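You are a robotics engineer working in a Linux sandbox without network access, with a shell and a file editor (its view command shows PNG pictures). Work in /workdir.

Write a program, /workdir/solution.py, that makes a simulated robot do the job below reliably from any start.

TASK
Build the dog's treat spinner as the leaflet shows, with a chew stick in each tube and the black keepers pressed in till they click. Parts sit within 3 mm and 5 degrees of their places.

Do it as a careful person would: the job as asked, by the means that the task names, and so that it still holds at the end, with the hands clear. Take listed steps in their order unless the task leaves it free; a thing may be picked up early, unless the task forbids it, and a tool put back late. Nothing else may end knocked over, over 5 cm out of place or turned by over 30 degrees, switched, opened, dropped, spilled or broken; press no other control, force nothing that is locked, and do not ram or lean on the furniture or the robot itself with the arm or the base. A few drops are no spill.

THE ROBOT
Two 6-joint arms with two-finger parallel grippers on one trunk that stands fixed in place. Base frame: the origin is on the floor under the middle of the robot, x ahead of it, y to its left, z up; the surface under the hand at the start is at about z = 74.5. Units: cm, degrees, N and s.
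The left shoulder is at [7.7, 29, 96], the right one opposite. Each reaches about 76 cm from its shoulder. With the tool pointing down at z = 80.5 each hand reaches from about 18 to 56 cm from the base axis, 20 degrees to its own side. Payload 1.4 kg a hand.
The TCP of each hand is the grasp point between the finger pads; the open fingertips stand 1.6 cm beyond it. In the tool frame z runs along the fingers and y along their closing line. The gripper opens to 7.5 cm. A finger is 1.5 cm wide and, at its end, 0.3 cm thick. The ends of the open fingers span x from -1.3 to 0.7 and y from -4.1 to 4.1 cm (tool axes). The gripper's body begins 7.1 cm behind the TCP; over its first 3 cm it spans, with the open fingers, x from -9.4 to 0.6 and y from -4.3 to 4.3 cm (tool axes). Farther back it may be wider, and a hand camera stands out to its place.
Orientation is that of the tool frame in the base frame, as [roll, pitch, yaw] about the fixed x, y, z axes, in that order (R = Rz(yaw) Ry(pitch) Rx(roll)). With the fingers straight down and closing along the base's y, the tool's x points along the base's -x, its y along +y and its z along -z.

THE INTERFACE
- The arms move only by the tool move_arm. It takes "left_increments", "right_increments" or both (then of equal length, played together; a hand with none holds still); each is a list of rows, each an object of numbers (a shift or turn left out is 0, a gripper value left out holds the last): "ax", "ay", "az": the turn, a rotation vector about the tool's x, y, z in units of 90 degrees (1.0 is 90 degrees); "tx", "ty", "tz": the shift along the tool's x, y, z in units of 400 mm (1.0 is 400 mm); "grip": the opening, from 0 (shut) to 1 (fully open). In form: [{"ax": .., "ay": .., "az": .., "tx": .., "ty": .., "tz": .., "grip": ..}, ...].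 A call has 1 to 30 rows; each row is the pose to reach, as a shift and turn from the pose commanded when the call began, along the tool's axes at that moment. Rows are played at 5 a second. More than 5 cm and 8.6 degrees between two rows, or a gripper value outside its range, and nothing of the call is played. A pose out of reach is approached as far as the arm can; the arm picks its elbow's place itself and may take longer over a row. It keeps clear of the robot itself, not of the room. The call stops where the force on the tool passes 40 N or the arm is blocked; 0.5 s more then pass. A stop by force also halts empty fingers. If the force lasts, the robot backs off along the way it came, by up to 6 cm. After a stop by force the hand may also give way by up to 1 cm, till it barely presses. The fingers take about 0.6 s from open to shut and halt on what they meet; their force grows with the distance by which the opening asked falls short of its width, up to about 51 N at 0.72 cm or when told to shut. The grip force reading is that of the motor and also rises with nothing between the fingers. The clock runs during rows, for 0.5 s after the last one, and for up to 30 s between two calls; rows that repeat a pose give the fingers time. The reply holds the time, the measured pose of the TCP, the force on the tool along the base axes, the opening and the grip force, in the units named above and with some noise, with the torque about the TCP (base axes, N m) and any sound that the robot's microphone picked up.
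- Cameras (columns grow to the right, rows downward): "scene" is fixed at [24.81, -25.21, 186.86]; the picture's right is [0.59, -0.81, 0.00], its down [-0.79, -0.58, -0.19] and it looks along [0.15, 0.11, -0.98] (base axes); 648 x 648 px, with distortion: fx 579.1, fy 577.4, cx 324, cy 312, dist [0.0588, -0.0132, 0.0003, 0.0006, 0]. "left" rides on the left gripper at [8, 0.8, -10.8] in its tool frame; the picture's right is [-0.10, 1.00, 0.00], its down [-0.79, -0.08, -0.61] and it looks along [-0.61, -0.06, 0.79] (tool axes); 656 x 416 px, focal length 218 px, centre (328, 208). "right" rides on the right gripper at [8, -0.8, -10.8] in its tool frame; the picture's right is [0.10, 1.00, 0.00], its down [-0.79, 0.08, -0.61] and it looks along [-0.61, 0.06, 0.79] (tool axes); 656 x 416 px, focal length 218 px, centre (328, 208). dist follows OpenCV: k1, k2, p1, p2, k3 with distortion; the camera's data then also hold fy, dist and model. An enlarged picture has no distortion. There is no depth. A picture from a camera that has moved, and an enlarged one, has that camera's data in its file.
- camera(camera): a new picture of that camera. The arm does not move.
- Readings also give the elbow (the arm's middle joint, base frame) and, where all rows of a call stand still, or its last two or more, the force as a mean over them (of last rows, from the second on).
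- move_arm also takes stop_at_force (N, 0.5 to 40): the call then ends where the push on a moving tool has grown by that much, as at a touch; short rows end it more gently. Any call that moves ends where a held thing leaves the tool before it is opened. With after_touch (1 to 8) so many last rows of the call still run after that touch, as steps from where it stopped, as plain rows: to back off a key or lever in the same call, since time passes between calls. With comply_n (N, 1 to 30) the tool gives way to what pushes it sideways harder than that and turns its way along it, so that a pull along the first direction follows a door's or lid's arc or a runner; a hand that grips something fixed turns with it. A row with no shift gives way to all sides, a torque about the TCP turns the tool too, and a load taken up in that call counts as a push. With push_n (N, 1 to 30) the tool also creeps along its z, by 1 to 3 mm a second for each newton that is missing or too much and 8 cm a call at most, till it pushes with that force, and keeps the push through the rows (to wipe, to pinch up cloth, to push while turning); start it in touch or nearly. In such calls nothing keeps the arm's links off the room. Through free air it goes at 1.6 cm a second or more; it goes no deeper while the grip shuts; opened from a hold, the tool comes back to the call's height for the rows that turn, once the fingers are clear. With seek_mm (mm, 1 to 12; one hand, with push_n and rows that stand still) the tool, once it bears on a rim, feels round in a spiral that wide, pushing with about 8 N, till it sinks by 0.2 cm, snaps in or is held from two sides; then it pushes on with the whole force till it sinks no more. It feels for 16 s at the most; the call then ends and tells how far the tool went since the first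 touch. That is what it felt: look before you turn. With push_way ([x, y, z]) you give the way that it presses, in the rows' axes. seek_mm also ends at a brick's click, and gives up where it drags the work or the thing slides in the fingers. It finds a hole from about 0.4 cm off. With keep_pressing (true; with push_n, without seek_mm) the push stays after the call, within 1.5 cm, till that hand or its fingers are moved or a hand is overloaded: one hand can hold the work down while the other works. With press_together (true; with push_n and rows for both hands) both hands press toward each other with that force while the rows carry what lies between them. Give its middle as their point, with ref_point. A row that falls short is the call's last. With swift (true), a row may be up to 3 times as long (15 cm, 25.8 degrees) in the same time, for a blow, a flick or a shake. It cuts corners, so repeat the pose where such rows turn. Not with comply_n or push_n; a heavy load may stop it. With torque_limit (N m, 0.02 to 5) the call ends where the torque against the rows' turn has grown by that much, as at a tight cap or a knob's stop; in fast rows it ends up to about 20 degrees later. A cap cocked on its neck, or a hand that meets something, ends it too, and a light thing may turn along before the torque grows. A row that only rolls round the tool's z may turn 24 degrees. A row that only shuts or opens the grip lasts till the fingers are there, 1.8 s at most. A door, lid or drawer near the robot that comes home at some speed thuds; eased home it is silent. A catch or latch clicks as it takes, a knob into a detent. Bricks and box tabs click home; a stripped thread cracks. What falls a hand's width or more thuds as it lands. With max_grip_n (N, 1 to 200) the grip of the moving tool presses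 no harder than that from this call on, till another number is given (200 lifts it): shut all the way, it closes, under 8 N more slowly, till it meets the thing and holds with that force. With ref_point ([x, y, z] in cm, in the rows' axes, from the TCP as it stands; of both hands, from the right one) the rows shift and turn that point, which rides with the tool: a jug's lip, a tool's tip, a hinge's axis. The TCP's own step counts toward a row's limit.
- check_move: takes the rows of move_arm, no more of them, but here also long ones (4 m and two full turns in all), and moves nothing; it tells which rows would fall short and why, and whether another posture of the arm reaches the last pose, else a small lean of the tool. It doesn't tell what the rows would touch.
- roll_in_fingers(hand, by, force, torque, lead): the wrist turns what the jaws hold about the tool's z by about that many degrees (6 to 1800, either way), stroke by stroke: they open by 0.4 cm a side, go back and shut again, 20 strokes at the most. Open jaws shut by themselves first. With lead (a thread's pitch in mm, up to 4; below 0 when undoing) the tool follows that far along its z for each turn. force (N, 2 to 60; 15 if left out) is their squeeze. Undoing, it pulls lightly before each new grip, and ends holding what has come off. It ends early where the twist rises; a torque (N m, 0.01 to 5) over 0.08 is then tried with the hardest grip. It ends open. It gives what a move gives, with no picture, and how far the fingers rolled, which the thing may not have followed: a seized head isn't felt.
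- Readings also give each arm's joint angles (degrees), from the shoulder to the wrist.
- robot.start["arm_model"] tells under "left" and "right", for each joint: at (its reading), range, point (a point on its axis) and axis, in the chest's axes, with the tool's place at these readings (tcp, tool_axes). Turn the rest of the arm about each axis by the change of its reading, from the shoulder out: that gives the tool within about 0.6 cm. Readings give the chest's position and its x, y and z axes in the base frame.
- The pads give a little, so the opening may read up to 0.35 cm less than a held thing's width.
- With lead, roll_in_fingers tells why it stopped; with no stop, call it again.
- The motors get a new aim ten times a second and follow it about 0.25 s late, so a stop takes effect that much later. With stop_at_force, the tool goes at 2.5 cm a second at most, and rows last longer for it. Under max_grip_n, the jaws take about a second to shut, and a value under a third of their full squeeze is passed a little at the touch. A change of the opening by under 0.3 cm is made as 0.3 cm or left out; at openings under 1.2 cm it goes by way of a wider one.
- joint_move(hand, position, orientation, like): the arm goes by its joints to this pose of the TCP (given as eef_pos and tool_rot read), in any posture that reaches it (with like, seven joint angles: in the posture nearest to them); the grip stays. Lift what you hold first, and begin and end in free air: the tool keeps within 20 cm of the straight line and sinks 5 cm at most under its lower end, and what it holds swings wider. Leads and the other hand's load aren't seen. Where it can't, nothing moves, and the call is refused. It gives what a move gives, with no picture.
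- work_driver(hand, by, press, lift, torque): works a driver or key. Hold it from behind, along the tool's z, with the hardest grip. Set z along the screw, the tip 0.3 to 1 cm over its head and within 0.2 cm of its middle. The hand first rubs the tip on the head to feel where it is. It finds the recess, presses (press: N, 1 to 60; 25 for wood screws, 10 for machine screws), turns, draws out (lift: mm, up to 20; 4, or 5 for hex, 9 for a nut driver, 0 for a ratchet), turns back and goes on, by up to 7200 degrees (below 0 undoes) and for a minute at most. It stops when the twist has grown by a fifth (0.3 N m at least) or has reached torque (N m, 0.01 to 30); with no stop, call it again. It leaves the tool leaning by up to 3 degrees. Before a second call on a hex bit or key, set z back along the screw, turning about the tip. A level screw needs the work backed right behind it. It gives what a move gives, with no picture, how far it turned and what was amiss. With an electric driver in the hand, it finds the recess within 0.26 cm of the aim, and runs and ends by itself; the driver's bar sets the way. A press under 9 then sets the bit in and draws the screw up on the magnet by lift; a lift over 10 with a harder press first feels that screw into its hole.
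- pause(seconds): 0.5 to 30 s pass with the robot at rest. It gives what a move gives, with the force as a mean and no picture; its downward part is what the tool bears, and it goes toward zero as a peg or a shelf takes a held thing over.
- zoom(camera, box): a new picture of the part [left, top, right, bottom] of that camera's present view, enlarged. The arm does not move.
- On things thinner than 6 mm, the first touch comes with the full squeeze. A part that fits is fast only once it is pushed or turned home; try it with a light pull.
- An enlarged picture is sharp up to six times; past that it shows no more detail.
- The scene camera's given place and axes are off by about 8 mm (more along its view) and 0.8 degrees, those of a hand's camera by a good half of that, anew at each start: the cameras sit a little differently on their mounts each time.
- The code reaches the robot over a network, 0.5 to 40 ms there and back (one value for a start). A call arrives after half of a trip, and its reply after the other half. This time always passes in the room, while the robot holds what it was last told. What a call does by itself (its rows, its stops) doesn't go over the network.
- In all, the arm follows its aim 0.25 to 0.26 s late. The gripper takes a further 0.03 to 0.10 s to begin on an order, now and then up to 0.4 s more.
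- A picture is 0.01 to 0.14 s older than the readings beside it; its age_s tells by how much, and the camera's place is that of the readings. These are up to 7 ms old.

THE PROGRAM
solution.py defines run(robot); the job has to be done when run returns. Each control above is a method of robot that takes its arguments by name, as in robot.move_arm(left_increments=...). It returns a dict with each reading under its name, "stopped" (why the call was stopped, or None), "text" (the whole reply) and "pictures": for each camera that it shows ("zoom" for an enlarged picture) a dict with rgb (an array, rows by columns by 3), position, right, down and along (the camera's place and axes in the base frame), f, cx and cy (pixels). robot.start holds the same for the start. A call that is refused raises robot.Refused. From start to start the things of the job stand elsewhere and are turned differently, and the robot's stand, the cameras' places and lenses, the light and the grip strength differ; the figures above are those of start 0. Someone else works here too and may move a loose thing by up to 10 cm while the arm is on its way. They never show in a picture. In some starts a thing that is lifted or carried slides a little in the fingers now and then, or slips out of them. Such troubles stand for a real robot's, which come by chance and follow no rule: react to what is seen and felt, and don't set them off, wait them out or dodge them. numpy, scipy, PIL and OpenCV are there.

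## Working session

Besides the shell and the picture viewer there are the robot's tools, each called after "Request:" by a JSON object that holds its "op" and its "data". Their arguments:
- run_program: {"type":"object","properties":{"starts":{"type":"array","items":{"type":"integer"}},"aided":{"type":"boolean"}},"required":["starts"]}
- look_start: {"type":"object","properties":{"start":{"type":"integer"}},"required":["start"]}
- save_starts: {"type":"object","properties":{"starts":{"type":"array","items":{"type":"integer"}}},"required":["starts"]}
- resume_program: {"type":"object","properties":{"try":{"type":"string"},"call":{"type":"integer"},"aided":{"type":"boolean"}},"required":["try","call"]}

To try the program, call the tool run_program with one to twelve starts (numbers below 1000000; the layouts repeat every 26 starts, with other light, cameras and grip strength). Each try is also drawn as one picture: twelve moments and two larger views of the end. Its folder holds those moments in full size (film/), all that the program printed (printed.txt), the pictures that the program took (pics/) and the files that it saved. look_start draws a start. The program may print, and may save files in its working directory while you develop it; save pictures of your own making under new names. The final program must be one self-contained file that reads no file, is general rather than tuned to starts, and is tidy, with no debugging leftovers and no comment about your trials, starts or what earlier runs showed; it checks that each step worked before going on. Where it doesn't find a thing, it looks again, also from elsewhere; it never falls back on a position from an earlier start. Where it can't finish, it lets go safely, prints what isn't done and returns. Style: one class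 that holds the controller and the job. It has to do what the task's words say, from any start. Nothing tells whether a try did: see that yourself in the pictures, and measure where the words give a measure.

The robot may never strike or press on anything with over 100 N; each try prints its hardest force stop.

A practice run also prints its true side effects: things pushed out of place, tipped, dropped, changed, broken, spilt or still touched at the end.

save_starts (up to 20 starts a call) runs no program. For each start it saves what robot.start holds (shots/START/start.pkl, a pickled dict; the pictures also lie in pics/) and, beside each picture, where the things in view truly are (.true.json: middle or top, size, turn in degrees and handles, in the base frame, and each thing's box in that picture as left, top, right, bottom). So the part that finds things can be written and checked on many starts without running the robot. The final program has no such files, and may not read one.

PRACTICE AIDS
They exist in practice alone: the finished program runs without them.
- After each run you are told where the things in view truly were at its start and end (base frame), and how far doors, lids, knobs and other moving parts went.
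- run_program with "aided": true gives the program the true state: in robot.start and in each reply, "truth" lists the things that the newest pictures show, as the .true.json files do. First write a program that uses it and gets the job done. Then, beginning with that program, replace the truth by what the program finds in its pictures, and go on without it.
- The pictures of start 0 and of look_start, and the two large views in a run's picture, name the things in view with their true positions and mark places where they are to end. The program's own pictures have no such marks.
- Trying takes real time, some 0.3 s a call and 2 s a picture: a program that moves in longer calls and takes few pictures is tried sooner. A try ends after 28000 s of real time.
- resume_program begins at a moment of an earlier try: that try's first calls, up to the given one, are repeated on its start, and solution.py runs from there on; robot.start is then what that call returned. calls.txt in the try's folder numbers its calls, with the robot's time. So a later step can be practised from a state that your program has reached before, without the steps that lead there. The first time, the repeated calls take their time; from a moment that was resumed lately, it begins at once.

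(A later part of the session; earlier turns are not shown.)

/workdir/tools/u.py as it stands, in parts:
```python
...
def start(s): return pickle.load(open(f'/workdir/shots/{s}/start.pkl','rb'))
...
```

```bash
cd /workdir; cat src/40_robot.py src/70_plan.py; cat tools/build.py tools/core.py tools/u.py
```

```text
# ---------------------------------------------------------------- the job

class SpinnerBuilder:
    """Drives the two arms and their cameras through the whole assembly."""

    GRIP_FORCE = {"post": 200, "keeper": 200, "tube": 30, "stick": 20}
    TRAVEL_HEIGHT = 17.0

    def __init__(self, robot):
        self.robot = robot
        self.rng = np.random.default_rng(0)
        self.board = Record(kind="board", shape=SHAPES["board"], T=np.eye(4))
        self.parts = []
        self.seats = {kind: seats(kind) for kind in ("post", "tube", "keeper", "stick")}
        self.arms = [Record(name=name, first=4 + 18 * k, held=None, hold=None) for k, name in enumerate(SIDE)]
        self.read(robot.start)
        for arm in self.arms:
            arm.mount = inverse(arm.reading) @ camera_pose(robot.start["pictures"][arm.name])
            arm.command = arm.last_look = arm.reading
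        self.scene_pose = None
        # A Kalman filter holds the robot's stand (x, y, z, yaw) and, for each arm, the errors of its
        # joint readings, the error of its camera's mount and its present play.
        self.play = np.r_[[0.1] * 3, [0.25 * DEG] * 3]
        per_arm = np.r_[np.array([1, 1, 2, 1.5, 1.8, 2.2]) * DEG, [0.4] * 3, [0.5 * DEG] * 3, self.play]
        self.state = np.zeros(40)
        self.cov = np.diag(np.r_[1.5, 1.5, 0.5, 1.5 * DEG, per_arm, per_arm] ** 2)

    # ------------------------------------------------------------ where the arms are

    def read(self, reply):
        self.reply = reply
        for arm in self.arms:
            R = Rotation.from_euler("xyz", reply[arm.name + "_tool_rot"], degrees=True).as_matrix()
            arm.reading = pose(R, reply[arm.name + "_eef_pos"])
            arm.opening = reply[arm.name + "_gripper_width"]
            arm.force = np.array(reply[arm.name + "_force"])
            arm.q = solve_arm(arm.name, arm.reading)[0]

    def stand(self, state=None):
        """Pose of the robot's base frame."""
        state = self.state if state is None else state
        return inverse(pose(rot(2, state[3]), state[:3]))

    def tool(self, arm, q=None, state=None):
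        """True pose of the tool when the joints read q."""
        state = self.state if state is None else state
        errors, _, play = state[arm.first:arm.first + 18].reshape(3, 6)
        T = arm_frames(arm.name, (arm.q if q is None else q) + errors)[-1]
        return self.stand(state) @ T @ twist(play, -8 * Z)

    def mount(self, arm, state=None):
        state = self.state if state is None else state
        return twist(state[arm.first + 6:arm.first + 12], arm.mount[:3, 3]) @ arm.mount

    def camera(self, arm, state=None):
        return self.tool(arm, state=state) @ self.mount(arm, state)

    def joints_for(self, arm, T):
        """Joint readings that put the tool truly at T, and their margin in degrees."""
        errors, _, play = self.state[arm.first:arm.first + 18].reshape(3, 6)
        q, margin = solve_arm(arm.name, inverse(self.stand()) @ T @ inverse(twist(play, -8 * Z)))
        return q - errors, np.minimum(margin, joint_margin(q - errors))

    def learn(self, model, measured, cov):
        """Filter update from a measured pose that model(state) predicts."""
        expected = model(self.state)
        H = self.sensitivity(model)
        gain = self.cov @ H.T @ np.linalg.inv(H @ self.cov @ H.T + cov)
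        self.state = self.state + gain @ difference(measured, expected)
        self.cov = self.cov - gain @ H @ self.cov
        self.cov = (self.cov + self.cov.T) / 2

    def sensitivity(self, model):
        here = model(self.state)
        return np.array([difference(model(self.state + step), here) for step in 1e-4 * np.eye(len(self.state))]).T / 1e-4

    # ------------------------------------------------------------ moving

    def drive(self, arm, joints, opening=None, in_touch=False, **options):
        """Play a list of joint readings as rows. Returns whether all of them ran."""
        poses = arm_frames(arm.name, np.array(joints))[-1]
        if not in_touch:
            arm.command = arm.reading
        for first in range(0, len(poses), 30):
            chunk, rows = poses[first:first + 30], []
            for D in inverse(arm.command) @ chunk:
                values = np.r_[Rotation.from_matrix(D[:3, :3]).as_rotvec() / (90 * DEG), D[:3, 3] / 40]
                rows.append(dict(zip(("ax", "ay", "az", "tx", "ty", "tz"), values.tolist())))
            if opening is not None:
                rows[0]["grip"] = float(np.clip(opening / FULL_OPENING, 0, 1))
            self.read(self.robot.move_arm(**{arm.name + "_increments": rows}, **options))
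            arm.command = arm.reading if self.reply["stopped"] else chunk[-1]
            if arm.held:
                arm.held.T = self.tool(arm) @ arm.hold
            if self.reply["stopped"]:
                return False
        return True

    def grip(self, arm, opening, **options):
        rows = [{"grip": float(np.clip(opening / FULL_OPENING, 0, 1))}] * 2
        self.read(self.robot.move_arm(**{arm.name + "_increments": rows}, **options))

    def slide(self, arm, T, step=1.5, in_touch=False, **options):
        """Move the tool to T in a straight line, step cm a row."""
        start = self.tool(arm, solve_arm(arm.name, arm.command)[0] if in_touch else None)
        v = difference(T, start)
        count = int(max(np.linalg.norm(v[:3]) / step, np.linalg.norm(v[3:]) / (4 * DEG))) + 1
        shares = np.r_[np.arange(1, count + 1) / count, 1]
        joints = self.joints_for(arm, twist(shares[:, None] * v, start[:3, 3]) @ start)[0]
        return self.drive(arm, joints, in_touch=in_touch, **options)

    def settle(self, arm, T, within=0.05):
        """Make up for what the joints' friction leaves of a move."""
        for _ in range(3):
            distance, angle = apart(T, self.tool(arm))
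            if distance < within and angle < within * 8 * DEG:
                break
            self.slide(arm, T)

    def rows_between(self, arm, corners, step=3.5):
        """Joint readings along straight lines in joint space, spaced as rows may be."""
        rows = []
        for a, b in zip(corners, corners[1:]):
            T = arm_frames(arm.name, np.linspace(a, b, 13))[-1]
            moves = np.linalg.norm(np.diff(T[:, :3, 3], axis=0), axis=1)
            turns = np.linalg.norm(np.diff(T[:, :3, :3], axis=0), axis=(1, 2)) / np.sqrt(2) / DEG
            rows += list(np.linspace(a, b, int(12 * np.maximum(moves, turns / 2.1).max() / step) + 2)[1:])
        return np.array(rows)

    def room_along(self, arm, joints, obstacles, opening, horizon):
        """Least room of the arm, the hand and what it holds at each of the joint readings."""
        T = self.tool(arm, joints)
        balls = hand_balls(round(opening, 1), 0)
        if arm.held:
            skin = apply(arm.hold, arm.held.shape.skin)
            balls = np.vstack([balls, np.c_[skin, np.full(len(skin), 0.1)]])
        links, radii = arm_balls(arm.name, joints)
        centres = np.concatenate([apply(T, balls[:, :3]), apply(self.stand(), links)], 1)
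        return clearance(centres, np.r_[balls[:, 3], radii], obstacles, horizon).min(1)

    def route(self, arm, goal, opening):
        """A short, roomy way through joint space to the goal, or None."""
        obstacles, start, wanted = self.obstacles(arm.held), arm.q, 2.5
        at_ends = self.room_along(arm, np.array([start, goal]), obstacles, opening, wanted)
        ends = self.tool(arm, np.array([start, goal]))

        def raised(q, T):
            options = [[]]
            for height in (4, 8, 12, 17):
                above, margin = self.joints_for(arm, shift(height * Z) @ T)
                options += [[above]] * int(margin > 1) + [[q - height * DEG * np.array([0, 1.6, 0, 0, 0, 0])]]
            return options + [[q - np.array([0, 15, 25, 0, 0, 0]) * DEG], [q - np.array([0, 40, 0, 0, 0, 0]) * DEG]]

        ways = [np.clip([start, *a, *b, goal], np.minimum(JOINT_LOW, start), np.maximum(JOINT_HIGH, start))
                for a in raised(start, ends[0]) for b in raised(goal, ends[1])]
        ways.sort(key=lambda way: np.linalg.norm(np.diff(way, axis=0) * (4, 4, 3, 2, 2, 1), axis=1).sum())
        best, least = None, -1.8
        for way in ways:
            joints = self.rows_between(arm, way, 1.2)
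            gone = np.linalg.norm(self.tool(arm, joints)[:, None, :3, 3] - ends[:, :3, 3], axis=2)
            needed = (at_ends - 0.4 + 0.15 * gone).min(1).clip(max=wanted)
            room = self.room_along(arm, joints, obstacles, opening, wanted)
            spare = (room - needed).min()
            if spare > least and (room > np.minimum(needed, 0.3)).all():
                best, least = way, spare
                if spare > -0.01:
                    break
        return None if best is None else self.rows_between(arm, best)

    def travel(self, arm, goal, opening=None):
        """Go through free air to the joint readings goal, with the other arm out of the way."""
        if goal is not REST[arm.name]:
            self.rest(self.other(arm))
        rows = self.route(arm, goal, max(arm.opening, opening or 0))
        return rows is not None and self.drive(arm, [*rows, goal], opening)

    def other(self, arm):
        return self.arms[arm is self.arms[0]]

    def rest(self, arm):
        if np.abs(arm.q - REST[arm.name]).max() > 5 * DEG:
            self.travel(arm, REST[arm.name])

    # ------------------------------------------------------------ planning

    def obstacles(self, ignored=None):
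        """Table, board, leaflet, the robot's own plate, the room beyond the table's ends, and the parts."""
        blocks = [box(200, 200, (-2, TABLE_TOP)), *self.board.shape.blocks,
                  np.vstack([box((17.5, 45), 30, (-1, 0)), box((31, 45), 30, (29, 30))]),
                  apply(self.stand(), box((-10, 16.5), 43, (85, 89.5))), box((-90, 0), (64, 120), (0, 15))]
        for part in self.parts:
            if part is not ignored:
                blocks += [apply(part.T, block) for block in part.shape.blocks]
        return [column(block) for block in blocks]

    def hand_costs(self, arm, T, width, ways, obstacles, gap=FINGER_GAP, least_margin=3.0, least_room=0.0):
        """How awkward tool poses are (inf: impossible), judged by reach, also ways off them, and by room."""
        cost = np.full(len(T), np.inf)
        k = np.flatnonzero(apply(T, [(8.6, 0, -12), (-9.4, 0, -5), (-4.4, 0, -16.6)])[..., 2].min(1) > TABLE_TOP)
        k = k[T[k, 2, 2] < 0.1]
        q, margin = self.joints_for(arm, T[k])
        for way in ways:
            keep = margin > least_margin
            k, q = k[keep], q[keep]
            margin = np.minimum(margin[keep], self.joints_for(arm, shift(way) @ T[k])[1] + 1.5)
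        keep = margin > least_margin
        k, q, margin = k[keep], q[keep], margin[keep]
        for w in np.unique(width[k]):
            same = width[k] == w
            balls = hand_balls(round(float(w), 1), gap)
            links, radii = arm_balls(arm.name, q[same])
            room = np.minimum(clearance(apply(np.float32(T[k[same]]), balls[:, :3]), balls[:, 3], obstacles),
                              clearance(apply(self.stand(), links), radii, obstacles))
            tight = 0.7 * (np.exp(-room.clip(-1) / 0.25) - np.exp(-4)).sum(1)
            cost[k[same]] = np.where(room.min(1) > least_room, tight + 3 * np.exp(-margin[same] / 4), np.inf)
        return cost

    def place_costs(self, spot, holds, obstacles, arms=None, **limits):
        """Cost of having a part at a place, for each arm (rows) and each way to hold it (columns)."""
        T = shift(spot.proud * Z) @ spot.T @ holds.T
        ways = [spot.way] + [spot.way * Z] * bool(spot.way[0])
        level = np.abs(T[:, 2, 1]) < 0.6
        cost = np.full((len(arms or self.arms), len(T)), np.inf)
        for row, arm in zip(cost, arms or self.arms):
            row[level] = self.hand_costs(arm, T[level], holds.width[level], ways, obstacles, **limits)
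        return cost + spot.cost

    def stations(self, part, obstacles):
        """Free places where a part can wait for another grasp: the racks' holes and level ground."""
        reach = {"post": 4.5, "keeper": 2.2, "tube": 2.4, "stick": 4.0}[part.kind]
        grid = np.array([(x, y, z) for z, half_x, half_y in ((0, 15.5, 39), (BASE_TOP, 6.5, 11.5))
                         for x in np.arange(-half_x + 1, min(half_x, 10), 1.0) for y in np.arange(-half_y, half_y, 1.0)])
        room = clearance(grid[:, None] + 0.3 * Z, 0, [o for o in obstacles if o.high[2] > BASE_TOP + 0.1], 9.0).min(1)
        low = grid[:, 2] == 0
        room[low] = clearance(grid[low, None], 0, obstacles[2:], 9.0).min(1)
        if part.kind != "post":
            room[~low] = np.minimum(room[~low], np.abs(grid[~low, 0]) - 1.4)
        from_robot = apply(inverse(self.stand()), grid)
        merit = np.minimum(room, reach + 3) - 0.1 * np.abs(from_robot[:, 0] - 40) - 0.02 * np.abs(from_robot[:, 1])
        merit[room < 2.6] = -np.inf
        rests = {"post": [(rot(0, 90 * DEG), 0.9, 0)], "keeper": [(rot(0, 90 * DEG), 0.9, 0)],
                 "tube": [(np.eye(3), 4.75, 0), (rot(1, 90 * DEG), 1.9, 1)], "stick": [(rot(1, 90 * DEG), 1.0, 3)]}
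        found = []
        for _ in range(10):
            k = np.argmax(merit)
            if merit[k] == -np.inf:
                break
            merit[np.linalg.norm((grid - grid[k]) * (1, 1, 3), axis=1) < 9] = -np.inf
            for R, height, cost in rests[part.kind]:
                yaws = np.arange(0, 180, 45) if R[2, 2] > 0.5 else np.arange(0, 360, 30 if R[2, 1] > 0.5 else 45)
                T = pose(rot(2, yaws * DEG) @ R, grid[k] + height * Z)
                around = [o for o in obstacles if o.high[2] > grid[k, 2] + 0.1]
                free = clearance(apply(T, part.shape.skin * 1.0) * (1, 1, 0), 0, around).min(1) > 0.6
                found += [place(one, cost, proud=0.08) for one in T[free]]
        holes, height, depth = {"post": (POST_RACK, 4.6, 1.6), "keeper": (KEEPER_RACK, 0.2, 1.0),
                                "tube": ([], 0, 0), "stick": (CUPS, 4.8, 2.0)}[part.kind]
        others = obstacles[len(self.board.shape.blocks) + 1:]
        for hole in holes:
            T = shift(hole + height * Z)
            if clearance(apply(T[None], part.shape.skin), 0, others).min() > 0.4:
                found.append(place(T, 1.0, depth, 0.3, (0, 0, depth + 1.8)))
        return found

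    def plan(self, part, seat, thorough=True):
        """The cheapest chain of grasps that brings a part to its seat.

        Returns the first arm and grasp, the chain's cost, and all places with what it costs to go on from them.
        """
        obstacles, holds, step = self.obstacles(part), grasps(part.kind), 4.0
        here = self.place_costs(place(part.T, way=(0, 0, 3.5)), holds, obstacles) + holds.cost + step
        for arm, T in part.failed:
            alike = np.abs(part.T @ holds.T - T)[:, :3] * (3, 3, 3, 1)
            here[int(arm is self.arms[1])] += 4 * np.exp(-alike.max((1, 2)))
        if not np.isfinite(here).any():
            return None
        mirror = cKDTree(holds.T.reshape(-1, 16)).query((HALF_TURN @ holds.T).reshape(-1, 16))[1]

        def costs(spot):
            cost = self.place_costs(spot, holds, obstacles)
            return np.float32(self.either_way(part.kind, cost, mirror))

        places, onward = [seat], costs(seat)
        values = np.zeros(1)
        if thorough and (here + onward).min() > 2 * step + 1:
            waits = self.stations(part, obstacles)
            table, direct = np.array([costs(spot) for spot in waits]).reshape(len(waits), *onward.shape), onward
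            own = np.array([spot.cost for spot in waits])
            for _ in range(3):
                values = (table + onward + holds.cost).min((1, 2), initial=np.inf) + step - own
                onward = np.minimum(direct, (table + values[:, None, None]).min(0, initial=np.inf))
            places, values = places + waits, np.r_[0, values]
        total = here + onward
        row, k = np.unravel_index(np.argmin(total), total.shape)
        if not np.isfinite(total[row, k]):
            return None
        return Record(part=part, seat=seat, arm=self.arms[row], grasp=holds.T[k], width=holds.width[k],
                      cost=total[row, k], places=places, values=values)

    @staticmethod
    def either_way(kind, cost, mirror):
        """Costs of a place when the part may arrive in any of the turns that look alike."""
        if kind == "stick":
            lines = len(grasp_lines(kind))
            return np.tile(np.minimum(cost, cost[:, mirror]).reshape(len(cost), lines, -1).min(1), lines)
        return np.minimum(cost, cost[:, mirror])

    def choose_place(self, arm, plan):
        """The best of the plan's places for the part as it now sits in the hand, and its pose there."""
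        part, obstacles = arm.held, self.obstacles(arm.held)
        turns = pose(rot(2, np.arange(0, 360, 7.5 if part.kind == "stick" else 180) * DEG))
        holds = Record(T=turns @ inverse(arm.hold), width=np.full(len(turns), plan.width))
        best, least = None, np.inf
        for k in np.argsort(plan.values):
            if plan.values[k] >= least:
                break
            spot = plan.places[k]
            cost = self.place_costs(spot, holds, obstacles, [arm], least_margin=1.0, least_room=-0.25)[0]
            if cost.min() + plan.values[k] < least:
                best, least = (spot, spot.T @ turns[np.argmin(cost)]), cost.min() + plan.values[k]
        return best

import glob,sys
def source(extra=()):
    return ''.join(open(f).read() for f in sorted(glob.glob('/workdir/src/[0-9]*.py'))+[f'/workdir/src/{e}.py' for e in extra])
if __name__=='__main__':
    s=source(sys.argv[1:]); compile(s,'solution.py','exec'); open('/workdir/solution.py','w').write(s); print(len(s.splitlines()),'lines')
import os
os.environ['OPENBLAS_NUM_THREADS']='1'
import glob,sys
sys.path.insert(0,'/workdir/tools')
from u import *
import build
open('/workdir/tmp/sol.py','w').write(build.source()); sys.path.insert(0,'/workdir/tmp')
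from sol import *
def draw(tile,seen,motion=np.eye(4),edges=True,col=(255,0,255),im=None):
    if im is None:
        im=(255*(tile.rgb/255).clip(0,1)**0.75).astype(np.uint8).copy(); im[tile.free==0]//=2
        if edges: im[tile.pixels[:,1],tile.pixels[:,0]]=(0,255,255)
    for s in seen:
        if s.tile is tile:
            for q in project(tile,apply(inverse(tile.view.T)@motion,s.points)): cv2.circle(im,tuple(int(v*16) for v in q.clip(-999,9999)),20,col,-1,cv2.LINE_AA,4)
    return im
def tool(h,r): return pose(Rotation.from_euler('xyz',r[h+'_tool_rot'],degrees=True).as_matrix(),r[h+'_eef_pos'])

KIND={'forked post':'post','axle keeper':'keeper','treat tube':'tube','chew stick':'stick'}
import json,pickle,cv2,numpy as np,sys
sys.path.insert(0,'/workdir/tools')
from tab import things
from mont import mont
np.set_printoptions(precision=2,suppress=True,linewidth=170)
def start(s): return pickle.load(open(f'/workdir/shots/{s}/start.pkl','rb'))
def loadpic(f):
    p=json.load(open(f[:-4]+'.json')); p={k:(np.array(v) if isinstance(v,list) else v) for k,v in p.items()}
    p['rgb']=cv2.imread(f)[:,:,::-1].copy(); return p
def proj(p,X):
    R=np.array([p['right'],p['down'],p['along']]); c=(X-p['position'])@R.T
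    x,y=c[...,0]/c[...,2],c[...,1]/c[...,2]
    if 'dist' in p:
        k1,k2,p1,p2,k3=p['dist'][:5] if len(p['dist'])>4 else list(p['dist'])+[0]; r=x*x+y*y; d=1+k1*r+k2*r*r+k3*r**3
        x,y=x*d+2*p1*x*y+p2*(r+2*x*x),y*d+p1*(r+2*y*y)+2*p2*x*y
    return np.stack([p['f']*x+p['cx'],p.get('fy',p['f'])*y+p['cy']],-1)
def warp(p,X):
    uv=proj(p,X).astype(np.float32)-0.5
    return cv2.remap(p['rgb'],uv[...,0],uv[...,1],cv2.INTER_CUBIC)
def ortho(p,x0,x1,y0,y1,z,s):
    xs=np.arange(x1,x0,-1/s);ys=np.arange(y1,y0,-1/s)
    X=np.stack(np.broadcast_arrays(xs[:,None],ys[None,:],z),-1)
    return warp(p,X)
def centre(s):
    T=things(s); c=[t['centre'] for t in T if t['name']=='chew stick']
    return np.array([c[0][0]+12.5,max(k[1] for k in c)+21])
def save(n,im): cv2.imwrite(f'/workdir/tmp/{n}.png',im[:,:,::-1])
def plane(p,O,U,V,u0,u1,v0,v1,s,grid=1):
    us=np.arange(u0,u1,1/s);vs=np.arange(v1,v0,-1/s)
    im=warp(p,np.array(O)+us[None,:,None]*np.array(U)+vs[:,None,None]*np.array(V)).copy()
    ov=im.copy()
    for u in np.arange(np.ceil(u0/grid)*grid,u1,grid):
        x=int(round((u-u0)*s)); cv2.line(ov,(x,0),(x,9999),(0,255,255),1); cv2.putText(im,'%g'%u,(x+1,12),0,0.4,(255,255,255),1);cv2.putText(ov,'%g'%u,(x+1,12),0,0.4,(255,255,255),1)
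    for v in np.arange(np.ceil(v0/grid)*grid,v1,grid):
        y=int(round((v1-v)*s)); cv2.line(ov,(0,y),(9999,y),(0,255,255),1); cv2.putText(im,'%g'%v,(1,y-1),0,0.4,(255,255,255),1);cv2.putText(ov,'%g'%v,(1,y-1),0,0.4,(255,255,255),1)
    return cv2.addWeighted(im,0.75,ov,0.25,0)
```

View /workdir/start0/pics/000_scene.png

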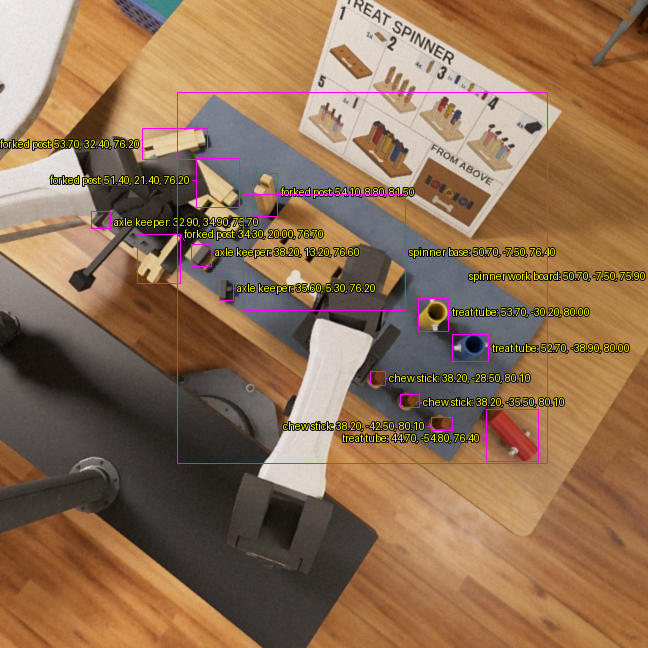

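```bash
cd /workdir; cat tmp/cal1.py; echo ------; cat tmp/cal2.py; echo -----; cat tmp/cal4.py; echo ----; cat solution.py | tail -80; cat tools/tab.py tools/mont.py
```

```text
import sys,time; sys.path.insert(0,'tools')
from core import *
rng=np.random.default_rng(0)
out={}
for run in ['006_start18','006_start6']:
    B,st,log=pickle.load(open(f'runs/{run}/log.pkl','rb'))
    board=Record(T=shift(B),shape=SHAPES['board']); ims=[];res=[]
    for k in range(9,len(log),2):
        h,r,p=log[k]; t0=time.time()
        C=camera_pose(p); T=tool(h,r)
        view=Record(T=C,blinds=[apply(inverse(C)@T,q) for q in hand_pieces(7.5)],screens=[],blur=0.02)
        view.tiles=[make_tile(log[k+j][2],view) for j in(0,1)]; t1=time.time()
        piv=(T@[-4,0,-8,1])[:3]; cov=spread(0.8,2.5)
        seen=sightings([board],[view],[board]); t2=time.time()
        v=search_motion(seen,piv,cov,0.8,rng,most=100); t3=time.time()
        v,c,sc=refine_motion(seen,piv,cov,v,0.25); t4=time.time()
        view.T=inverse(twist(v,piv))@C
        seen=sightings([board],[view],[board]); v,c,sc=refine_motion(seen,piv,cov,np.zeros(6),0.2); view.T=inverse(twist(v,piv))@view.T
        d=difference(view.T@inverse(C)@T,T)
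        if k%8==1: print(k,h,'%.2f'%sc,d[:3]@T[:3,:3],d[3:]@T[:3,:3]/DEG,np.diff([t0,t1,t2,t3,t4]))
        ims.append(draw(view.tiles[1],seen)); res.append((k,h,T,C,view.T,sc,c,piv))
    out[run]=res; print(np.array([r[5] for r in res]))
    if run.endswith('18'): save('a',mont(ims[:5]+ims[22:26],3))
pickle.dump(out,open('tmp/cal1.pkl','wb'))
------
import sys,time; sys.path.insert(0,'tools')
from core import *
rng=np.random.default_rng(0)
P=dict(board=dict(pitch=6.16,mx=1.425,my=.625,px=-4,pw=2.2,p0=18.8,p1=39.7,ph=1.6,kx=-12.5,kw=2,k0=18.7,k1=39.4,kh=1.1,py=21,pp=5.5,ky=20.7,kp=5.55,phx=1.5,phy=.7,khx=.52,khy=.88,cr=1.6,ch=2,bx=-5.6,br=.9,bdx=.76,bdy=3.3,bb=.72,ci=1.12),
 post=dict(sl=.45,sb=4.1,ch=.25,sh=-4.6,tx=1.4,ty=.6,tc=.3,w=2,t=.9),keeper=dict(w=2,t=.9,u=-.2,tx=.42,ty=.8),tube=dict(r=1.9,pz=2.25,pr=.4,pl=3,cr=.7,cl=2.1,ri=1.55))
def mk(kind,p,step=None):
    p=Record(**p)
    if kind=='board':
        pieces=[box(17,41,(-.8,0)),box(8.5,13.5,(0,2.2)),box((p.px-p.pw,p.px+p.pw),(p.p0,p.p1),(0,p.ph)),box((p.kx-p.kw,p.kx+p.kw),(p.k0,p.k1),(0,p.kh))]+[drum(p.cr,0,p.ch)+c for c in CUPS]
        bone=np.vstack([arc(p.br,2.2,148,-93)+(p.bdx,p.bdy,0),(p.bb,0,2.2)]); bone[-2,0]=p.bb
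        marks=[oblong(0,y*p.pitch,2.2,p.mx,p.my) for y in(1.5,.5,-.5,-1.5)]+[oblong(p.px,p.py+k*p.pp,p.ph,p.phx,p.phy) for k in range(4)]+[oblong(p.kx,p.ky+k*p.kp,p.kh,p.khx,p.khy) for k in range(4)]
        marks+=[bone*(i,j,1)+p.bx*X for i in(1,-1) for j in(1,-1)]+[arc(p.ci,p.ch)+c for c in CUPS]
        return make_shape(pieces,step or .7,marks)
    if kind=='post':
        prong=np.vstack([box((p.sl,p.w),p.t,(p.sb,6.2-p.ch)),box((p.sl+p.ch,p.w),p.t,(p.sb,6.2))])
        tenon=np.vstack([box(p.tx,p.ty,(-6.2+p.tc,p.sh)),box(p.tx-p.tc,p.ty-p.tc,(-6.2,p.sh))])
        return make_shape([box(p.w,p.t,(p.sh,p.sb)),prong,prong*(-1,1,1),tenon],step or .2)
    if kind=='keeper':
        s=make_shape([rounded(box(p.w,p.t,(p.u,1.2)),.15),np.vstack([box(p.tx,p.ty,(-1.05,p.u)),box(p.tx-.15,p.ty,(-1.2,p.u))])],step or .15); s.crease[:]=False; return s
    lay=rot(0,90*DEG)
    return make_shape([drum(p.r,-4.75,4.75,48)]+[drum(r,s*a,s*b,16)@lay+p.pz*Z for s in(1,-1) for r,a,b in((p.pr,p.cl,p.pl),(p.cr,1.75,p.cl))],step or .15,[arc(p.ri,4.75)])
KIND={'forked post':'post','axle keeper':'keeper','treat tube':'tube','chew stick':'stick'}
cal=pickle.load(open('tmp/cal1.pkl','rb')); worlds=[]
for run,s in [('006_start18',18),('006_start6',6)]:
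    B,st,log=pickle.load(open(f'runs/{run}/log.pkl','rb'))
    W=[Record(T=shift(B),shape=SHAPES['board'],kind='board')]; views=[]
    for k,h,T,C,VT,sc,c,piv in cal[run]:
        view=Record(T=VT,blinds=[apply(inverse(C)@T,q) for q in hand_pieces(7.5)],screens=[],blur=0.03); view.tiles=[make_tile(log[k+j][2],view) for j in(0,1)]; views.append(view)
    for t in things(s):
        if t['name'] not in KIND: continue
        kind=KIND[t['name']]; th=Record(kind=kind,shape=SHAPES[kind],T=shift(t['centre'])); c=np.array(t['centre'])
        if kind!='stick':
            vs=sorted([v for v in views if len(sightings([th],[v],[th]))],key=lambda v:np.linalg.norm(v.T[:3,3]-c))[:4]
            best=(-1,)
            for yaw in range(0,360,30):
              for roll in ([0,90] if t['tilt']>20 else [0]):
                th.T=pose(rot(2,yaw*DEG)@rot(0,t['tilt']*DEG)@rot(2,roll*DEG),c); seen=sightings([th],vs,[th,W[0]]); cov=spread(.1,[8,8,12] if t['tilt']>20 else [1,1,12])
                v=search_motion(seen,c,cov,.5,rng,100,4,30); v,_,sc=refine_motion(seen,c,cov,v,.2)
                if sc>best[0]: best=(sc,twist(v,c)@th.T)
            th.T=best[1]; print(kind,c,th.T[:3,3],'%.2f'%best[0],th.T[2,:3])
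        W.append(th)
    worlds.append((W,views))
    for v in views:
        for t in v.tiles: t.maps=None; t.rgb=t.rgb.astype(np.uint8)
names=[(k,n) for k in P for n in P[k]]
for it in range(7):
    sh={k:mk(k,P[k]) for k in P}; dP={}
    for k in P:
        d=[]
        for n in P[k]:
            q=dict(P[k]); q[n]+=0.02; s2=mk(k,q,0.01); key=lambda s:np.c_[s.points,0.3*np.abs(s.ways),0.1*(s.faces[0]+s.faces[1])]
            D=s2.points[cKDTree(key(s2)).query(key(sh[k]))[1]]-sh[k].points; D-=(D*sh[k].ways).sum(1,keepdims=True)*sh[k].ways; D[np.linalg.norm(D,axis=1)>0.08]=0; d.append(D/0.02)
        dP[k]=(np.array(d),cKDTree(sh[k].points))
    idx={};n=len(names)
    for W,views in worlds:
        for o in W[1:]+views: idx[id(o)]=n; n+=6
    H=np.eye(n)*1.0; g=np.zeros(n); ss=[]
    for W,views in worlds:
        for o in W:
            if o.kind in sh: o.shape=sh[o.kind]
        for o in W:
            if o.kind not in sh: continue
            for s in sightings([o],views,W):
                tile=s.tile;R=tile.view.T[:3,:3];e=tile.view.T[:3,3]; local=(s.points-e)@R; uv,angle=project(tile,local,s.ways@R)
                away,k=tile.tree.query(edge_keys(uv,angle)); ac=np.c_[np.cos(angle),np.sin(angle)]; miss=((tile.tree.data[k,:2]-uv)*ac).sum(1); scale=tile.f/local[:,2]
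                slope=np.c_[ac,-(ac*(uv-tile.centre)).sum(1)/tile.f]@R.T*scale[:,None]
                lim=1.5+[.4,.25,.15,.1,.05,.03,.03][it]*scale; w=(away<lim+2)*np.maximum(1-(miss/lim)**2,0)**2*(scale>(6 if o.kind=='board' else 15))
                cols=[i for i,x in enumerate(names) if x[0]==o.kind]+list(range(idx[id(tile.view)],idx[id(tile.view)]+6))
                j=dP[o.kind][1].query(apply(inverse(o.T),s.points))[1]
                J=[np.einsum('pnk,nk->np',dP[o.kind][0][:,j],slope@o.T[:3,:3]),-slope,-np.cross(s.points-e,slope)]
                if o.kind!='board': cols+=list(range(idx[id(o)],idx[id(o)]+6)); J+=[slope,np.cross(s.points-o.T[:3,3],slope)]
                J=np.hstack(J); H[np.ix_(cols,cols)]+=(J.T*w)@J; g[cols]+=J.T@(w*miss); ss.append(miss[w>0])
    x=np.linalg.solve(H,g); print(it,np.concatenate(ss).std(),len(np.concatenate(ss)))
    for i,(k,nn) in enumerate(names): P[k][nn]+=x[i]
    for W,views in worlds:
        for o in W[1:]+views: o.T=twist(x[idx[id(o)]:][:6],o.T[:3,3])@o.T
for k in P: print(k,' '.join('%s=%.3f'%kv for kv in P[k].items()))
pickle.dump([([(o.kind,o.T) for o in W],[v.T for v in views]) for W,views in worlds],open('tmp/cal2.pkl','wb'))
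-----
import sys,time; sys.path.insert(0,'tools')
from core import *
from scipy.optimize import least_squares
cal=pickle.load(open('tmp/cal1.pkl','rb')); c2=pickle.load(open('tmp/cal2.pkl','rb'))
arms=[]
for (run,res),(W,VT) in zip(cal.items(),c2):
  B,st,log=pickle.load(open(f'runs/{run}/log.pkl','rb'))
  for hand in SIDE:
    R=[(r,V) for r,V in zip(res,VT) if r[1]==hand]; M=inverse(R[0][0][2])@R[0][0][3]
    Q=[solve_arm(hand,r[3]@inverse(M))[0] for r,V in R]; w=np.r_[[1/.1]*3,[1/(.2*DEG)]*3]
    f=lambda x:np.concatenate([difference(arm_frames(hand,q+np.r_[x[:5],0])[-1]@M@twist(x[5:],np.zeros(3)),V)*w for q,(r,V) in zip(Q,R)])
    x=least_squares(f,np.zeros(11),loss='soft_l1').x; Mt=M@twist(x[5:],np.zeros(3))
    view=Record(T=Mt,blinds=[],screens=[],blur=0); view.tiles=[]
    for j in(0,1):
        p=dict(log[R[0][0][0]+j][2]); p['rgb']=np.median([log[r[0]+j][2]['rgb'] for r,V in R],0); view.tiles.append(make_tile(p,view))
    arms.append((view,Mt))
print(M)
def mk(p,step=.1):
    return make_shape([np.vstack([box((p[1],p[0]),(s*(3.75+p[6]),s*(3.75+p[2])),(p[3],p[3])),box((p[4],p[0]),(s*(3.75+p[7]),s*(3.75+p[5])),(-.9,-.9))]) for s in(1,-1)],step)
p=np.array([.6,-.6,.2,1.6,-3,.75,0,0]); rng=np.random.default_rng(0); piv=np.array([-4.4,0,0])
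def fit(p,show=False,search=False):
    sh=mk(p); sh.crease[:]=False; k=sh.points[:,2]>-0.85; sh.points,sh.ways,sh.crease,sh.faces=sh.points[k],sh.ways[k],sh.crease[k],[f[k] for f in sh.faces]
    th=Record(T=np.eye(4),shape=sh); tot=0; ims=[]
    for view,Mt in arms:
        seen=sightings([th],[view],[th]); cov=spread(.04,[.1,.1,3])
        v=search_motion(seen,piv,cov,.3,rng) if search else np.zeros(6)
        v,c,sc=refine_motion(seen,piv,cov,v,.1)
        if search: view.T=inverse(twist(v*[0,0,0,0,0,1],piv))@view.T
        for s in seen:
            uv,a=project(s.tile,apply(inverse(view.T)@twist(v,piv),s.points),s.ways@view.T[:3,:3]); k=s.tile.tree.query(edge_keys(uv,a))[1]; m=((s.tile.tree.data[k,:2]-uv)*np.c_[np.cos(a),np.sin(a)]).sum(1); tot+=np.minimum(m*m,4).mean()
        tot+=0.02*(v[:3]**2).sum()/.04**2
        if show: print(sc,v[:3],v[3:]/DEG); ims.append(cv2.resize(draw(view.tiles[1],seen,twist(v,piv),False)[320:,150:540],None,fx=2.4,fy=2.4))
    if show: return ims
    return tot
fit(p,search=True); fit(p,search=True); best=fit(p); print(best)
for d in [.08,.04,.04,.02,.02]:
    for i in [0,2,3,5,6,7]:
        for s in(1,-1):
            q=p.copy(); q[i]+=s*d; e=fit(q)
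            if e<best: best,p=e,q
print(best,p); ims=fit(p,True)
pic=start(2)['pictures']['scene']; a=plane(pic,[0,0,89.2],[0,-1,0],[1,0,0],-75,60,-20,50,6.9,10)
pic=start(11)['pictures']['scene']; b=plane(pic,[50.7,-12.5-21,75.3],[1,0,0],[0,0,1],0,60,-5,45,9,5)
pic=start(4)['pictures']['scene']; c=plane(pic,[0,0,89.2],[0,-1,0],[1,0,0],-60,0,-10,40,6.5,5)
save('a',mont(ims+[a,mont([b,c],2)[:,:936]],2))
----
import numpy as np, pickle, time
from scipy.spatial.transform import Rotation
FLIP=np.diag([-1.,1,-1])
LO=np.radians([-140,-88,-88,-178,-88,-118]);HI=np.radians([140,118,85,-2,88,118])
SIDE={'left':1,'right':-1}
def rot(ax,a):
    a=np.asarray(a,float);c,s=np.cos(a),np.sin(a);R=np.zeros(a.shape+(3,3));i,j=(ax+1)%3,(ax+2)%3
    R[...,ax,ax]=1;R[...,i,i]=R[...,j,j]=c;R[...,j,i]=s;R[...,i,j]=-s;return R
def pose(R,p):
    T=np.zeros(np.broadcast_shapes(np.shape(R)[:-2],np.shape(p)[:-1])+(4,4));T[...,:3,:3]=R;T[...,:3,3]=p;T[...,3,3]=1;return T
def fk(h,q):
    q=np.asarray(q)
    T=pose(rot(2,q[...,0]),[6,30*SIDE[h],96])
    for ax,k,off in[(1,1,[2,0,0]),(1,2,[0,0,26.4]),(1,3,[24.5,0,6]),(0,4,[0,0,-7.4]),(2,5,[0,0,0])]:
        T=T@pose(rot(ax,q[...,k]),off)
    return T@pose(FLIP,[-4.4,0,-16.63])
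def ik(h,T):
    R=T[...,:3,:3];w=T[...,:3,3]-R@[4.4,0,16.63]-[6,30*SIDE[h],96]
    a1=np.arctan2(w[...,1],w[...,0]);M=rot(2,-a1)@R@FLIP
    a5=-np.arcsin(np.clip(M[...,1,2],-1,1));ph=np.arctan2(M[...,0,2],M[...,2,2]);a6=np.arctan2(M[...,1,0],M[...,1,1])
    r=np.hypot(w[...,0],w[...,1])-2+7.4*np.sin(ph);z=w[...,2]+7.4*np.cos(ph)
    l1,l2=26.4,np.hypot(24.5,6);c=(r*r+z*z-l1*l1-l2*l2)/(2*l1*l2);b=np.arccos(np.clip(c,-1,1))
    a2=np.arctan2(r,z)-np.arctan2(l2*np.sin(b),l1+l2*np.cos(b));a3=b-np.arctan2(24.5,6)
    q=np.stack([a1,a2,a3,ph-a2-a3,a5,a6],-1)
    m=np.minimum(np.minimum(q-LO,HI-q).min(-1),b-np.radians(12))
    return q,np.degrees(m)
def joints(h,r):
    q=r[h+'_joint angles'];s=SIDE[h]
    return np.radians([-s*q[0],q[1],q[3]-90,q[4]-90,s*(q[5]-90),s*q[6]])
def tool(h,r): return pose(Rotation.from_euler('xyz',r[h+'_tool_rot'],degrees=True).as_matrix(),r[h+'_eef_pos'])
def campose(p): return pose(np.array([p['right'],p['down'],p['along']]).T,p['position'])
def rows(T0,Ts):
    out=[]
    for T in Ts:
        D=np.linalg.inv(T0)@T;a=Rotation.from_matrix(D[:3,:3]).as_rotvec()/(np.pi/2);t=D[:3,3]/40
        out.append(dict(zip(['ax','ay','az','tx','ty','tz'],map(float,[*a,*t]))))
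    return out
def jpath(h,q0,q1,step=3.5,ang=7):
    Ts=fk(h,np.linspace(q0,q1,100))
    d=np.linalg.norm(np.diff(Ts[:,:3,3],axis=0),axis=1)/step
    a=np.degrees(Rotation.from_matrix(Ts[:-1,:3,:3].transpose(0,2,1)@Ts[1:,:3,:3]).magnitude())/ang
    n=int(np.ceil(np.maximum(d,a).max()*99))+1
    return fk(h,np.linspace(q0,q1,n+1))[1:]
def run(robot):
    st=robot.start; log=[]
    cmd={h:tool(h,st) for h in SIDE}
    sc=st['pictures']['scene']
    def go(h,T,g=None):
        Ts=jpath(h,ik(h,cmd[h])[0],ik(h,T)[0])
        for k in range(0,len(Ts),30):
            rw=rows(cmd[h],Ts[k:k+30])
            if g is not None: rw[0]['grip']=g
            r=robot.move_arm(**{h+'_increments':rw}); cmd[h]=Ts[k:k+30][-1]
        return robot.pause(seconds=1)
    def zoom(X,size):
        c=(np.array(X)-sc['position'])@campose(sc)[:3,:3]; u=sc['f']*c[0]/c[2]+sc['cx']; v=sc['f']*c[1]/c[2]+sc['cy']; s=sc['f']*size/c[2]/2
        return robot.zoom(camera='scene',box=[int(max(0,u-s)),int(max(0,v-s)),int(min(648,u+s)),int(min(648,v+s))])['pictures']['zoom']
    park={h:fk(h,np.radians([50*SIDE[h],-25,20,-85,0,0])) for h in SIDE}
    for h in SIDE: go(h,park[h])
    tr=robot.camera(camera='scene')['truth']
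    for t in tr:
        if t['name'][:4] in('axle','fork','trea','chew'): log.append((t['name'],t,zoom(t['centre'],15)))
    B=np.array([t['centre'] for t in tr if t['name']=='chew stick']).mean(0)+[12.5,28,-4.8]
    for x in(-9,9):
        for y in(-36,-18,0,18,36): log.append(('tile',None,zoom(B+[x,y,0],24)))
    for a6,g in[(0,1),(0,0),(90,0),(-90,0.5)]:
        T=pose(rot(1,-np.pi/2)@rot(2,np.radians(a6))@FLIP,[50,-30,118])
        r=go('right',T,g); T=tool('right',r)
        log.append(('grip',T,zoom((T@[-2,0,-14,1])[:3],38))); log.append(('tip',T,zoom((T@[-2,0,-3,1])[:3],14)))
    pickle.dump((B,st,log),open('log.pkl','wb'))
import json,sys,pickle
def things(s):
    out={}
    for c in ['scene','left','right']:
        for t in json.load(open(f'/workdir/shots/{s}/pics/000_{c}.true.json'))['things']:
            out[(t['name'],tuple(t.get('centre',t.get('top',[0]))))]=t
    return sorted(out.values(),key=lambda t:t['name'])
if __name__=='__main__':
  for s in map(int,sys.argv[1:]):
    T=things(s)
    d=pickle.load(open(f'shots/{s}/start.pkl','rb'))
    print('==',s,d['left_eef_pos'],d['right_eef_pos'],d['pictures']['scene']['position'],d['pictures']['scene']['f'],d['pictures']['left']['f'],d['pictures']['left']['rgb'].shape)
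    for n in sorted(set(t['name'] for t in T)):
        if n[:4] not in('axle','fork','trea','spin'): continue
        if 'work' in n: continue
        print('  ',n[:6],' | '.join('%.1f %.1f %.1f y%d t%d'%(*t['centre'],t.get('yaw',0),t.get('tilt',0)) for t in T if t['name']==n), set(tuple(t['size']) for t in T if t['name']==n) if tuple([t for t in T if t['name']==n][0]['size']) not in [(1.8,4,2.4),(1.8,4,12.4),(27,17,2.2),(6,3.8,9.5)] else '')
    print('   other',set(t['name'] for t in T if t['name'][:4] not in('axle','fork','trea','spin','chew')))
import cv2,sys,numpy as np
def mont(ims,cols=3,w=None):
    if w: ims=[cv2.resize(i,(w,int(i.shape[0]*w/i.shape[1])),interpolation=cv2.INTER_AREA) for i in ims]
    H=max(i.shape[0] for i in ims);W=max(i.shape[1] for i in ims)
    rows=(len(ims)+cols-1)//cols
    o=np.zeros((rows*H,cols*W,3),np.uint8)
    for k,i in enumerate(ims): o[k//cols*H:k//cols*H+i.shape[0],k%cols*W:k%cols*W+i.shape[1]]=i
    return o
if __name__=='__main__':
    out,cols=sys.argv[1],int(sys.argv[2])
    ims=[]
    for f in sys.argv[3:]:
        i=cv2.imread(f); cv2.putText(i,f.split('/')[-1][:-4],(3,14),0,0.5,(0,255,0),1); ims.append(i)
    cv2.imwrite(out,mont(ims,cols))
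```

```bash
cd /workdir; python3 tools/tab.py 0 2 6; ls shots/0 shots/0/pics; cat shots/0/pics/000_scene.true.json | head -c 2500; python3 - <<'E'
import pickle
s=pickle.load(open('shots/0/start.pkl','rb'))
print({k:(v if k not in('pictures','arm_model','text') else '...') for k,v in s.items()})
print({k:(v if k!='rgb' else v.shape) for k,v in s['pictures']['scene'].items()})
E
```

```text
== 0 [31.0, 12.42, 97.6] [33.77, -20.48, 97.62] [ 24.81 -25.21 186.86] 579.1 218.1 (416, 656, 3)
   axle k 32.9 34.9 75.7 y100 t70 | 35.6 5.3 76.2 y93 t90 | 57.5 12.2 76.2 y-69 t90 | 38.2 13.2 76.6 y-90 t0 
   forked 54.1 8.8 81.5 y98 t0 | 34.3 20.0 76.7 y0 t108 | 51.4 21.4 76.2 y82 t90 | 53.7 32.4 76.2 y-122 t90 
   spinne 50.7 -7.5 76.4 y-90 t0 
   treat  44.7 -54.8 76.4 y-13 t90 | 53.7 -30.2 80.0 y-141 t0 | 52.7 -38.9 80.0 y133 t0 
   other set()
== 2 [25.24, 47.32, 97.55] [27.04, -45.31, 97.61] [ 36.21 -30.49 185.36] 586.9 218.1 (416, 656, 3)
   axle k 49.3 15.8 76.2 y7 t90 | 43.4 34.6 76.2 y180 t108 | 43.8 10.2 76.2 y-174 t90 | 66.9 27.3 76.2 y-20 t90 
   forked 44.7 38.4 76.9 y0 t107 | 64.6 41.4 76.2 y-73 t90 | 49.1 44.6 75.9 y-90 t90 | 55.5 19.5 77.1 y-89 t90 
   treat  64.5 -28.8 80.0 y15 t0 | 54.1 -22.6 80.0 y3 t0 | 55.5 -36.5 80.0 y-149 t0 
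   other {'tea towel', 'ironing board'}
== 6 [25.91, 46.37, 97.53] [29.54, -15.55, 97.61] [ 22.48 -85.16 149.29] 719.8 218.1 (416, 656, 3)
   axle k 54.9 35.3 76.2 y105 t90 | 42.7 20.8 76.2 y-5 t90 | 37.3 11.6 76.2 y-154 t90 | 52.6 20.7 76.2 y73 t90 
   forked 32.4 38.0 75.9 y0 t93 | 34.8 26.3 76.9 y0 t106 | 56.0 26.0 76.2 y-31 t90 | 39.8 3.2 76.2 y-87 t90 
   spinne 50.7 -2.5 76.4 y-90 t0 
   treat  52.6 -50.9 76.4 y175 t90 | 34.6 -10.7 80.0 y-133 t0 | 52.7 -31.4 80.0 y-69 t0 
   other {'tea towel'}
shots/0:
pics
start.pkl

shots/0/pics:
000_left.json
000_left.png
000_left.true.json
000_right.json
000_right.png
000_right.true.json
000_scene.json
000_scene.png
000_scene.true.json
{"time_s": 0.0, "things": [{"name": "forked post", "centre": [54.1, 8.8, 81.5], "size": [1.8, 4.0, 12.4], "yaw": 98.0, "tilt": 0, "foot_top_z": [75.3, 87.7], "box": [253, 173, 277, 216]}, {"name": "forked post", "centre": [34.3, 20.0, 76.7], "size": [1.8, 4.0, 12.4], "yaw": 0.0, "tilt": 108, "foot_top_z": [74.0, 79.5], "box": [137, 234, 180, 283]}, {"name": "forked post", "centre": [51.4, 21.4, 76.2], "size": [1.8, 4.0, 12.4], "yaw": 82.0, "tilt": 90, "foot_top_z": [75.3, 77.1], "box": [196, 158, 239, 207]}, {"name": "forked post", "centre": [53.7, 32.4, 76.2], "size": [1.8, 4.0, 12.4], "yaw": -122.0, "tilt": 90, "foot_top_z": [75.3, 77.1], "box": [142, 128, 207, 159]}, {"name": "treat tube", "centre": [44.7, -54.8, 76.4], "size": [6.0, 3.8, 9.5], "yaw": -13.0, "tilt": 90, "foot_top_z": [73.5, 79.3], "box": [486, 409, 538, 461]}, {"name": "chew stick", "centre": [38.2, -28.5, 80.1], "size": [2.0, 2.0, 9.6], "yaw": -90.0, "tilt": 0, "foot_top_z": [75.3, 84.9], "box": [370, 371, 385, 385]}, {"name": "treat tube", "centre": [53.7, -30.2, 80.0], "size": [6.0, 3.8, 9.5], "yaw": -141.0, "tilt": 0, "foot_top_z":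 [75.3, 84.8], "box": [418, 298, 448, 331]}, {"name": "chew stick", "centre": [38.2, -35.5, 80.1], "size": [2.0, 2.0, 9.6], "yaw": -90.0, "tilt": 0, "foot_top_z": [75.3, 84.9], "box": [400, 394, 419, 407]}, {"name": "treat tube", "centre": [52.7, -38.9, 80.0], "size": [6.0, 3.8, 9.5], "yaw": 133.0, "tilt": 0, "foot_top_z": [75.3, 84.8], "box": [452, 334, 488, 361]}, {"name": "chew stick", "centre": [38.2, -42.5, 80.1], "size": [2.0, 2.0, 9.6], "yaw": -90.0, "tilt": 0, "foot_top_z": [75.3, 84.9], "box": [431, 417, 452, 430]}, {"name": "axle keeper", "centre": [32.9, 34.9, 75.7], "size": [1.8, 4.0, 2.4], "yaw": 100.0, "tilt": 70, "foot_top_z": [74.2, 77.2], "box": [91, 211, 110, 228]}, {"name": "axle keeper", "centre": [35.6, 5.3, 76.2], "size": [1.8, 4.0, 2.4], "yaw": 93.0, "tilt": 90, "foot_top_z": [75.3, 77.1], "box": [219, 279, 233, 300]}, {"name": "axle keeper", "centre": [57.5, 12.2, 76.2], "size": [1.8, 4.0, 2.4], "yaw": -69.0, "tilt": 90, "foot_top_z": [75.3, 77.1]}, {"name": "axle keeper", "centre": [38.2, 13.2, 76.6], "size": [1.8, 4.0, 2.4], "yaw": -90.0, "tilt": 0, "foot_top_z": [75.4, 77.8], "box": [191, 244, 211, 266]}, {"name": "spinner base", "centre": [50.7, -7.5, 76.4], "size": [27.0, 17.0, 2.2], "yaw": -90.0, "tilt": 0, "foot_top_z": [75.3, 77.5], "box": [243, 194, 405, 310]}, {"name": "spinner work board", "centre": [50.7, -7.5, 75.9], "s{'stopped': None, 'text': '...', 'time': 0.0, 'left_eef_pos': [31.0, 12.42, 97.6], 'left_tool_rot': [-179.7, 0.0, 179.8], 'left_force': [-0.4, -0.4, -0.1], 'left_torque': [-0.04, 0.0, -0.02], 'left_gripper_width': 7.5, 'left_grasp_force': 0.1, 'left_joint angles': [30.8, 15.3, 0.0, 88.1, 76.5, 89.8, 30.6], 'left_elbow': [13.69, 25.39, 121.5], 'right_eef_pos': [33.77, -20.48, 97.62], 'right_tool_rot': [179.8, 0.1, -179.9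], 'right_force': [-1.2, -0.1, -0.2], 'right_torque': [0.0, 0.01, -0.01], 'right_gripper_width': 7.5, 'right_grasp_force': 0.1, 'right_joint angles': [16.4, 13.7, 0.0, 90.0, 76.1, 89.8, 16.3], 'right_elbow': [13.9, -27.71, 121.58], 'chest position': [0.01, 0.01, 95.97], 'chest axes': [[1.0, -0.0002, 0.0], [0.0002, 1.0, 0.0], [0.0, 0.0, 1.0]], 'pictures': '...', 'arm_model': '...'}
{'position': array([ 24.81, -25.21, 186.86]), 'right': array([ 0.5898, -0.8075,  0.    ]), 'down': array([-0.7934, -0.5795, -0.1863]), 'along': array([ 0.1504,  0.1099, -0.9825]), 'f': 579.1, 'cx': 324.0, 'cy': 312.0, 'fy': 577.4, 'dist': array([ 0.0588, -0.0132,  0.0003,  0.0006,  0.    ]), 'model': 'radial', 'age_s': 0.112, 'rgb': (648, 648, 3)}
```

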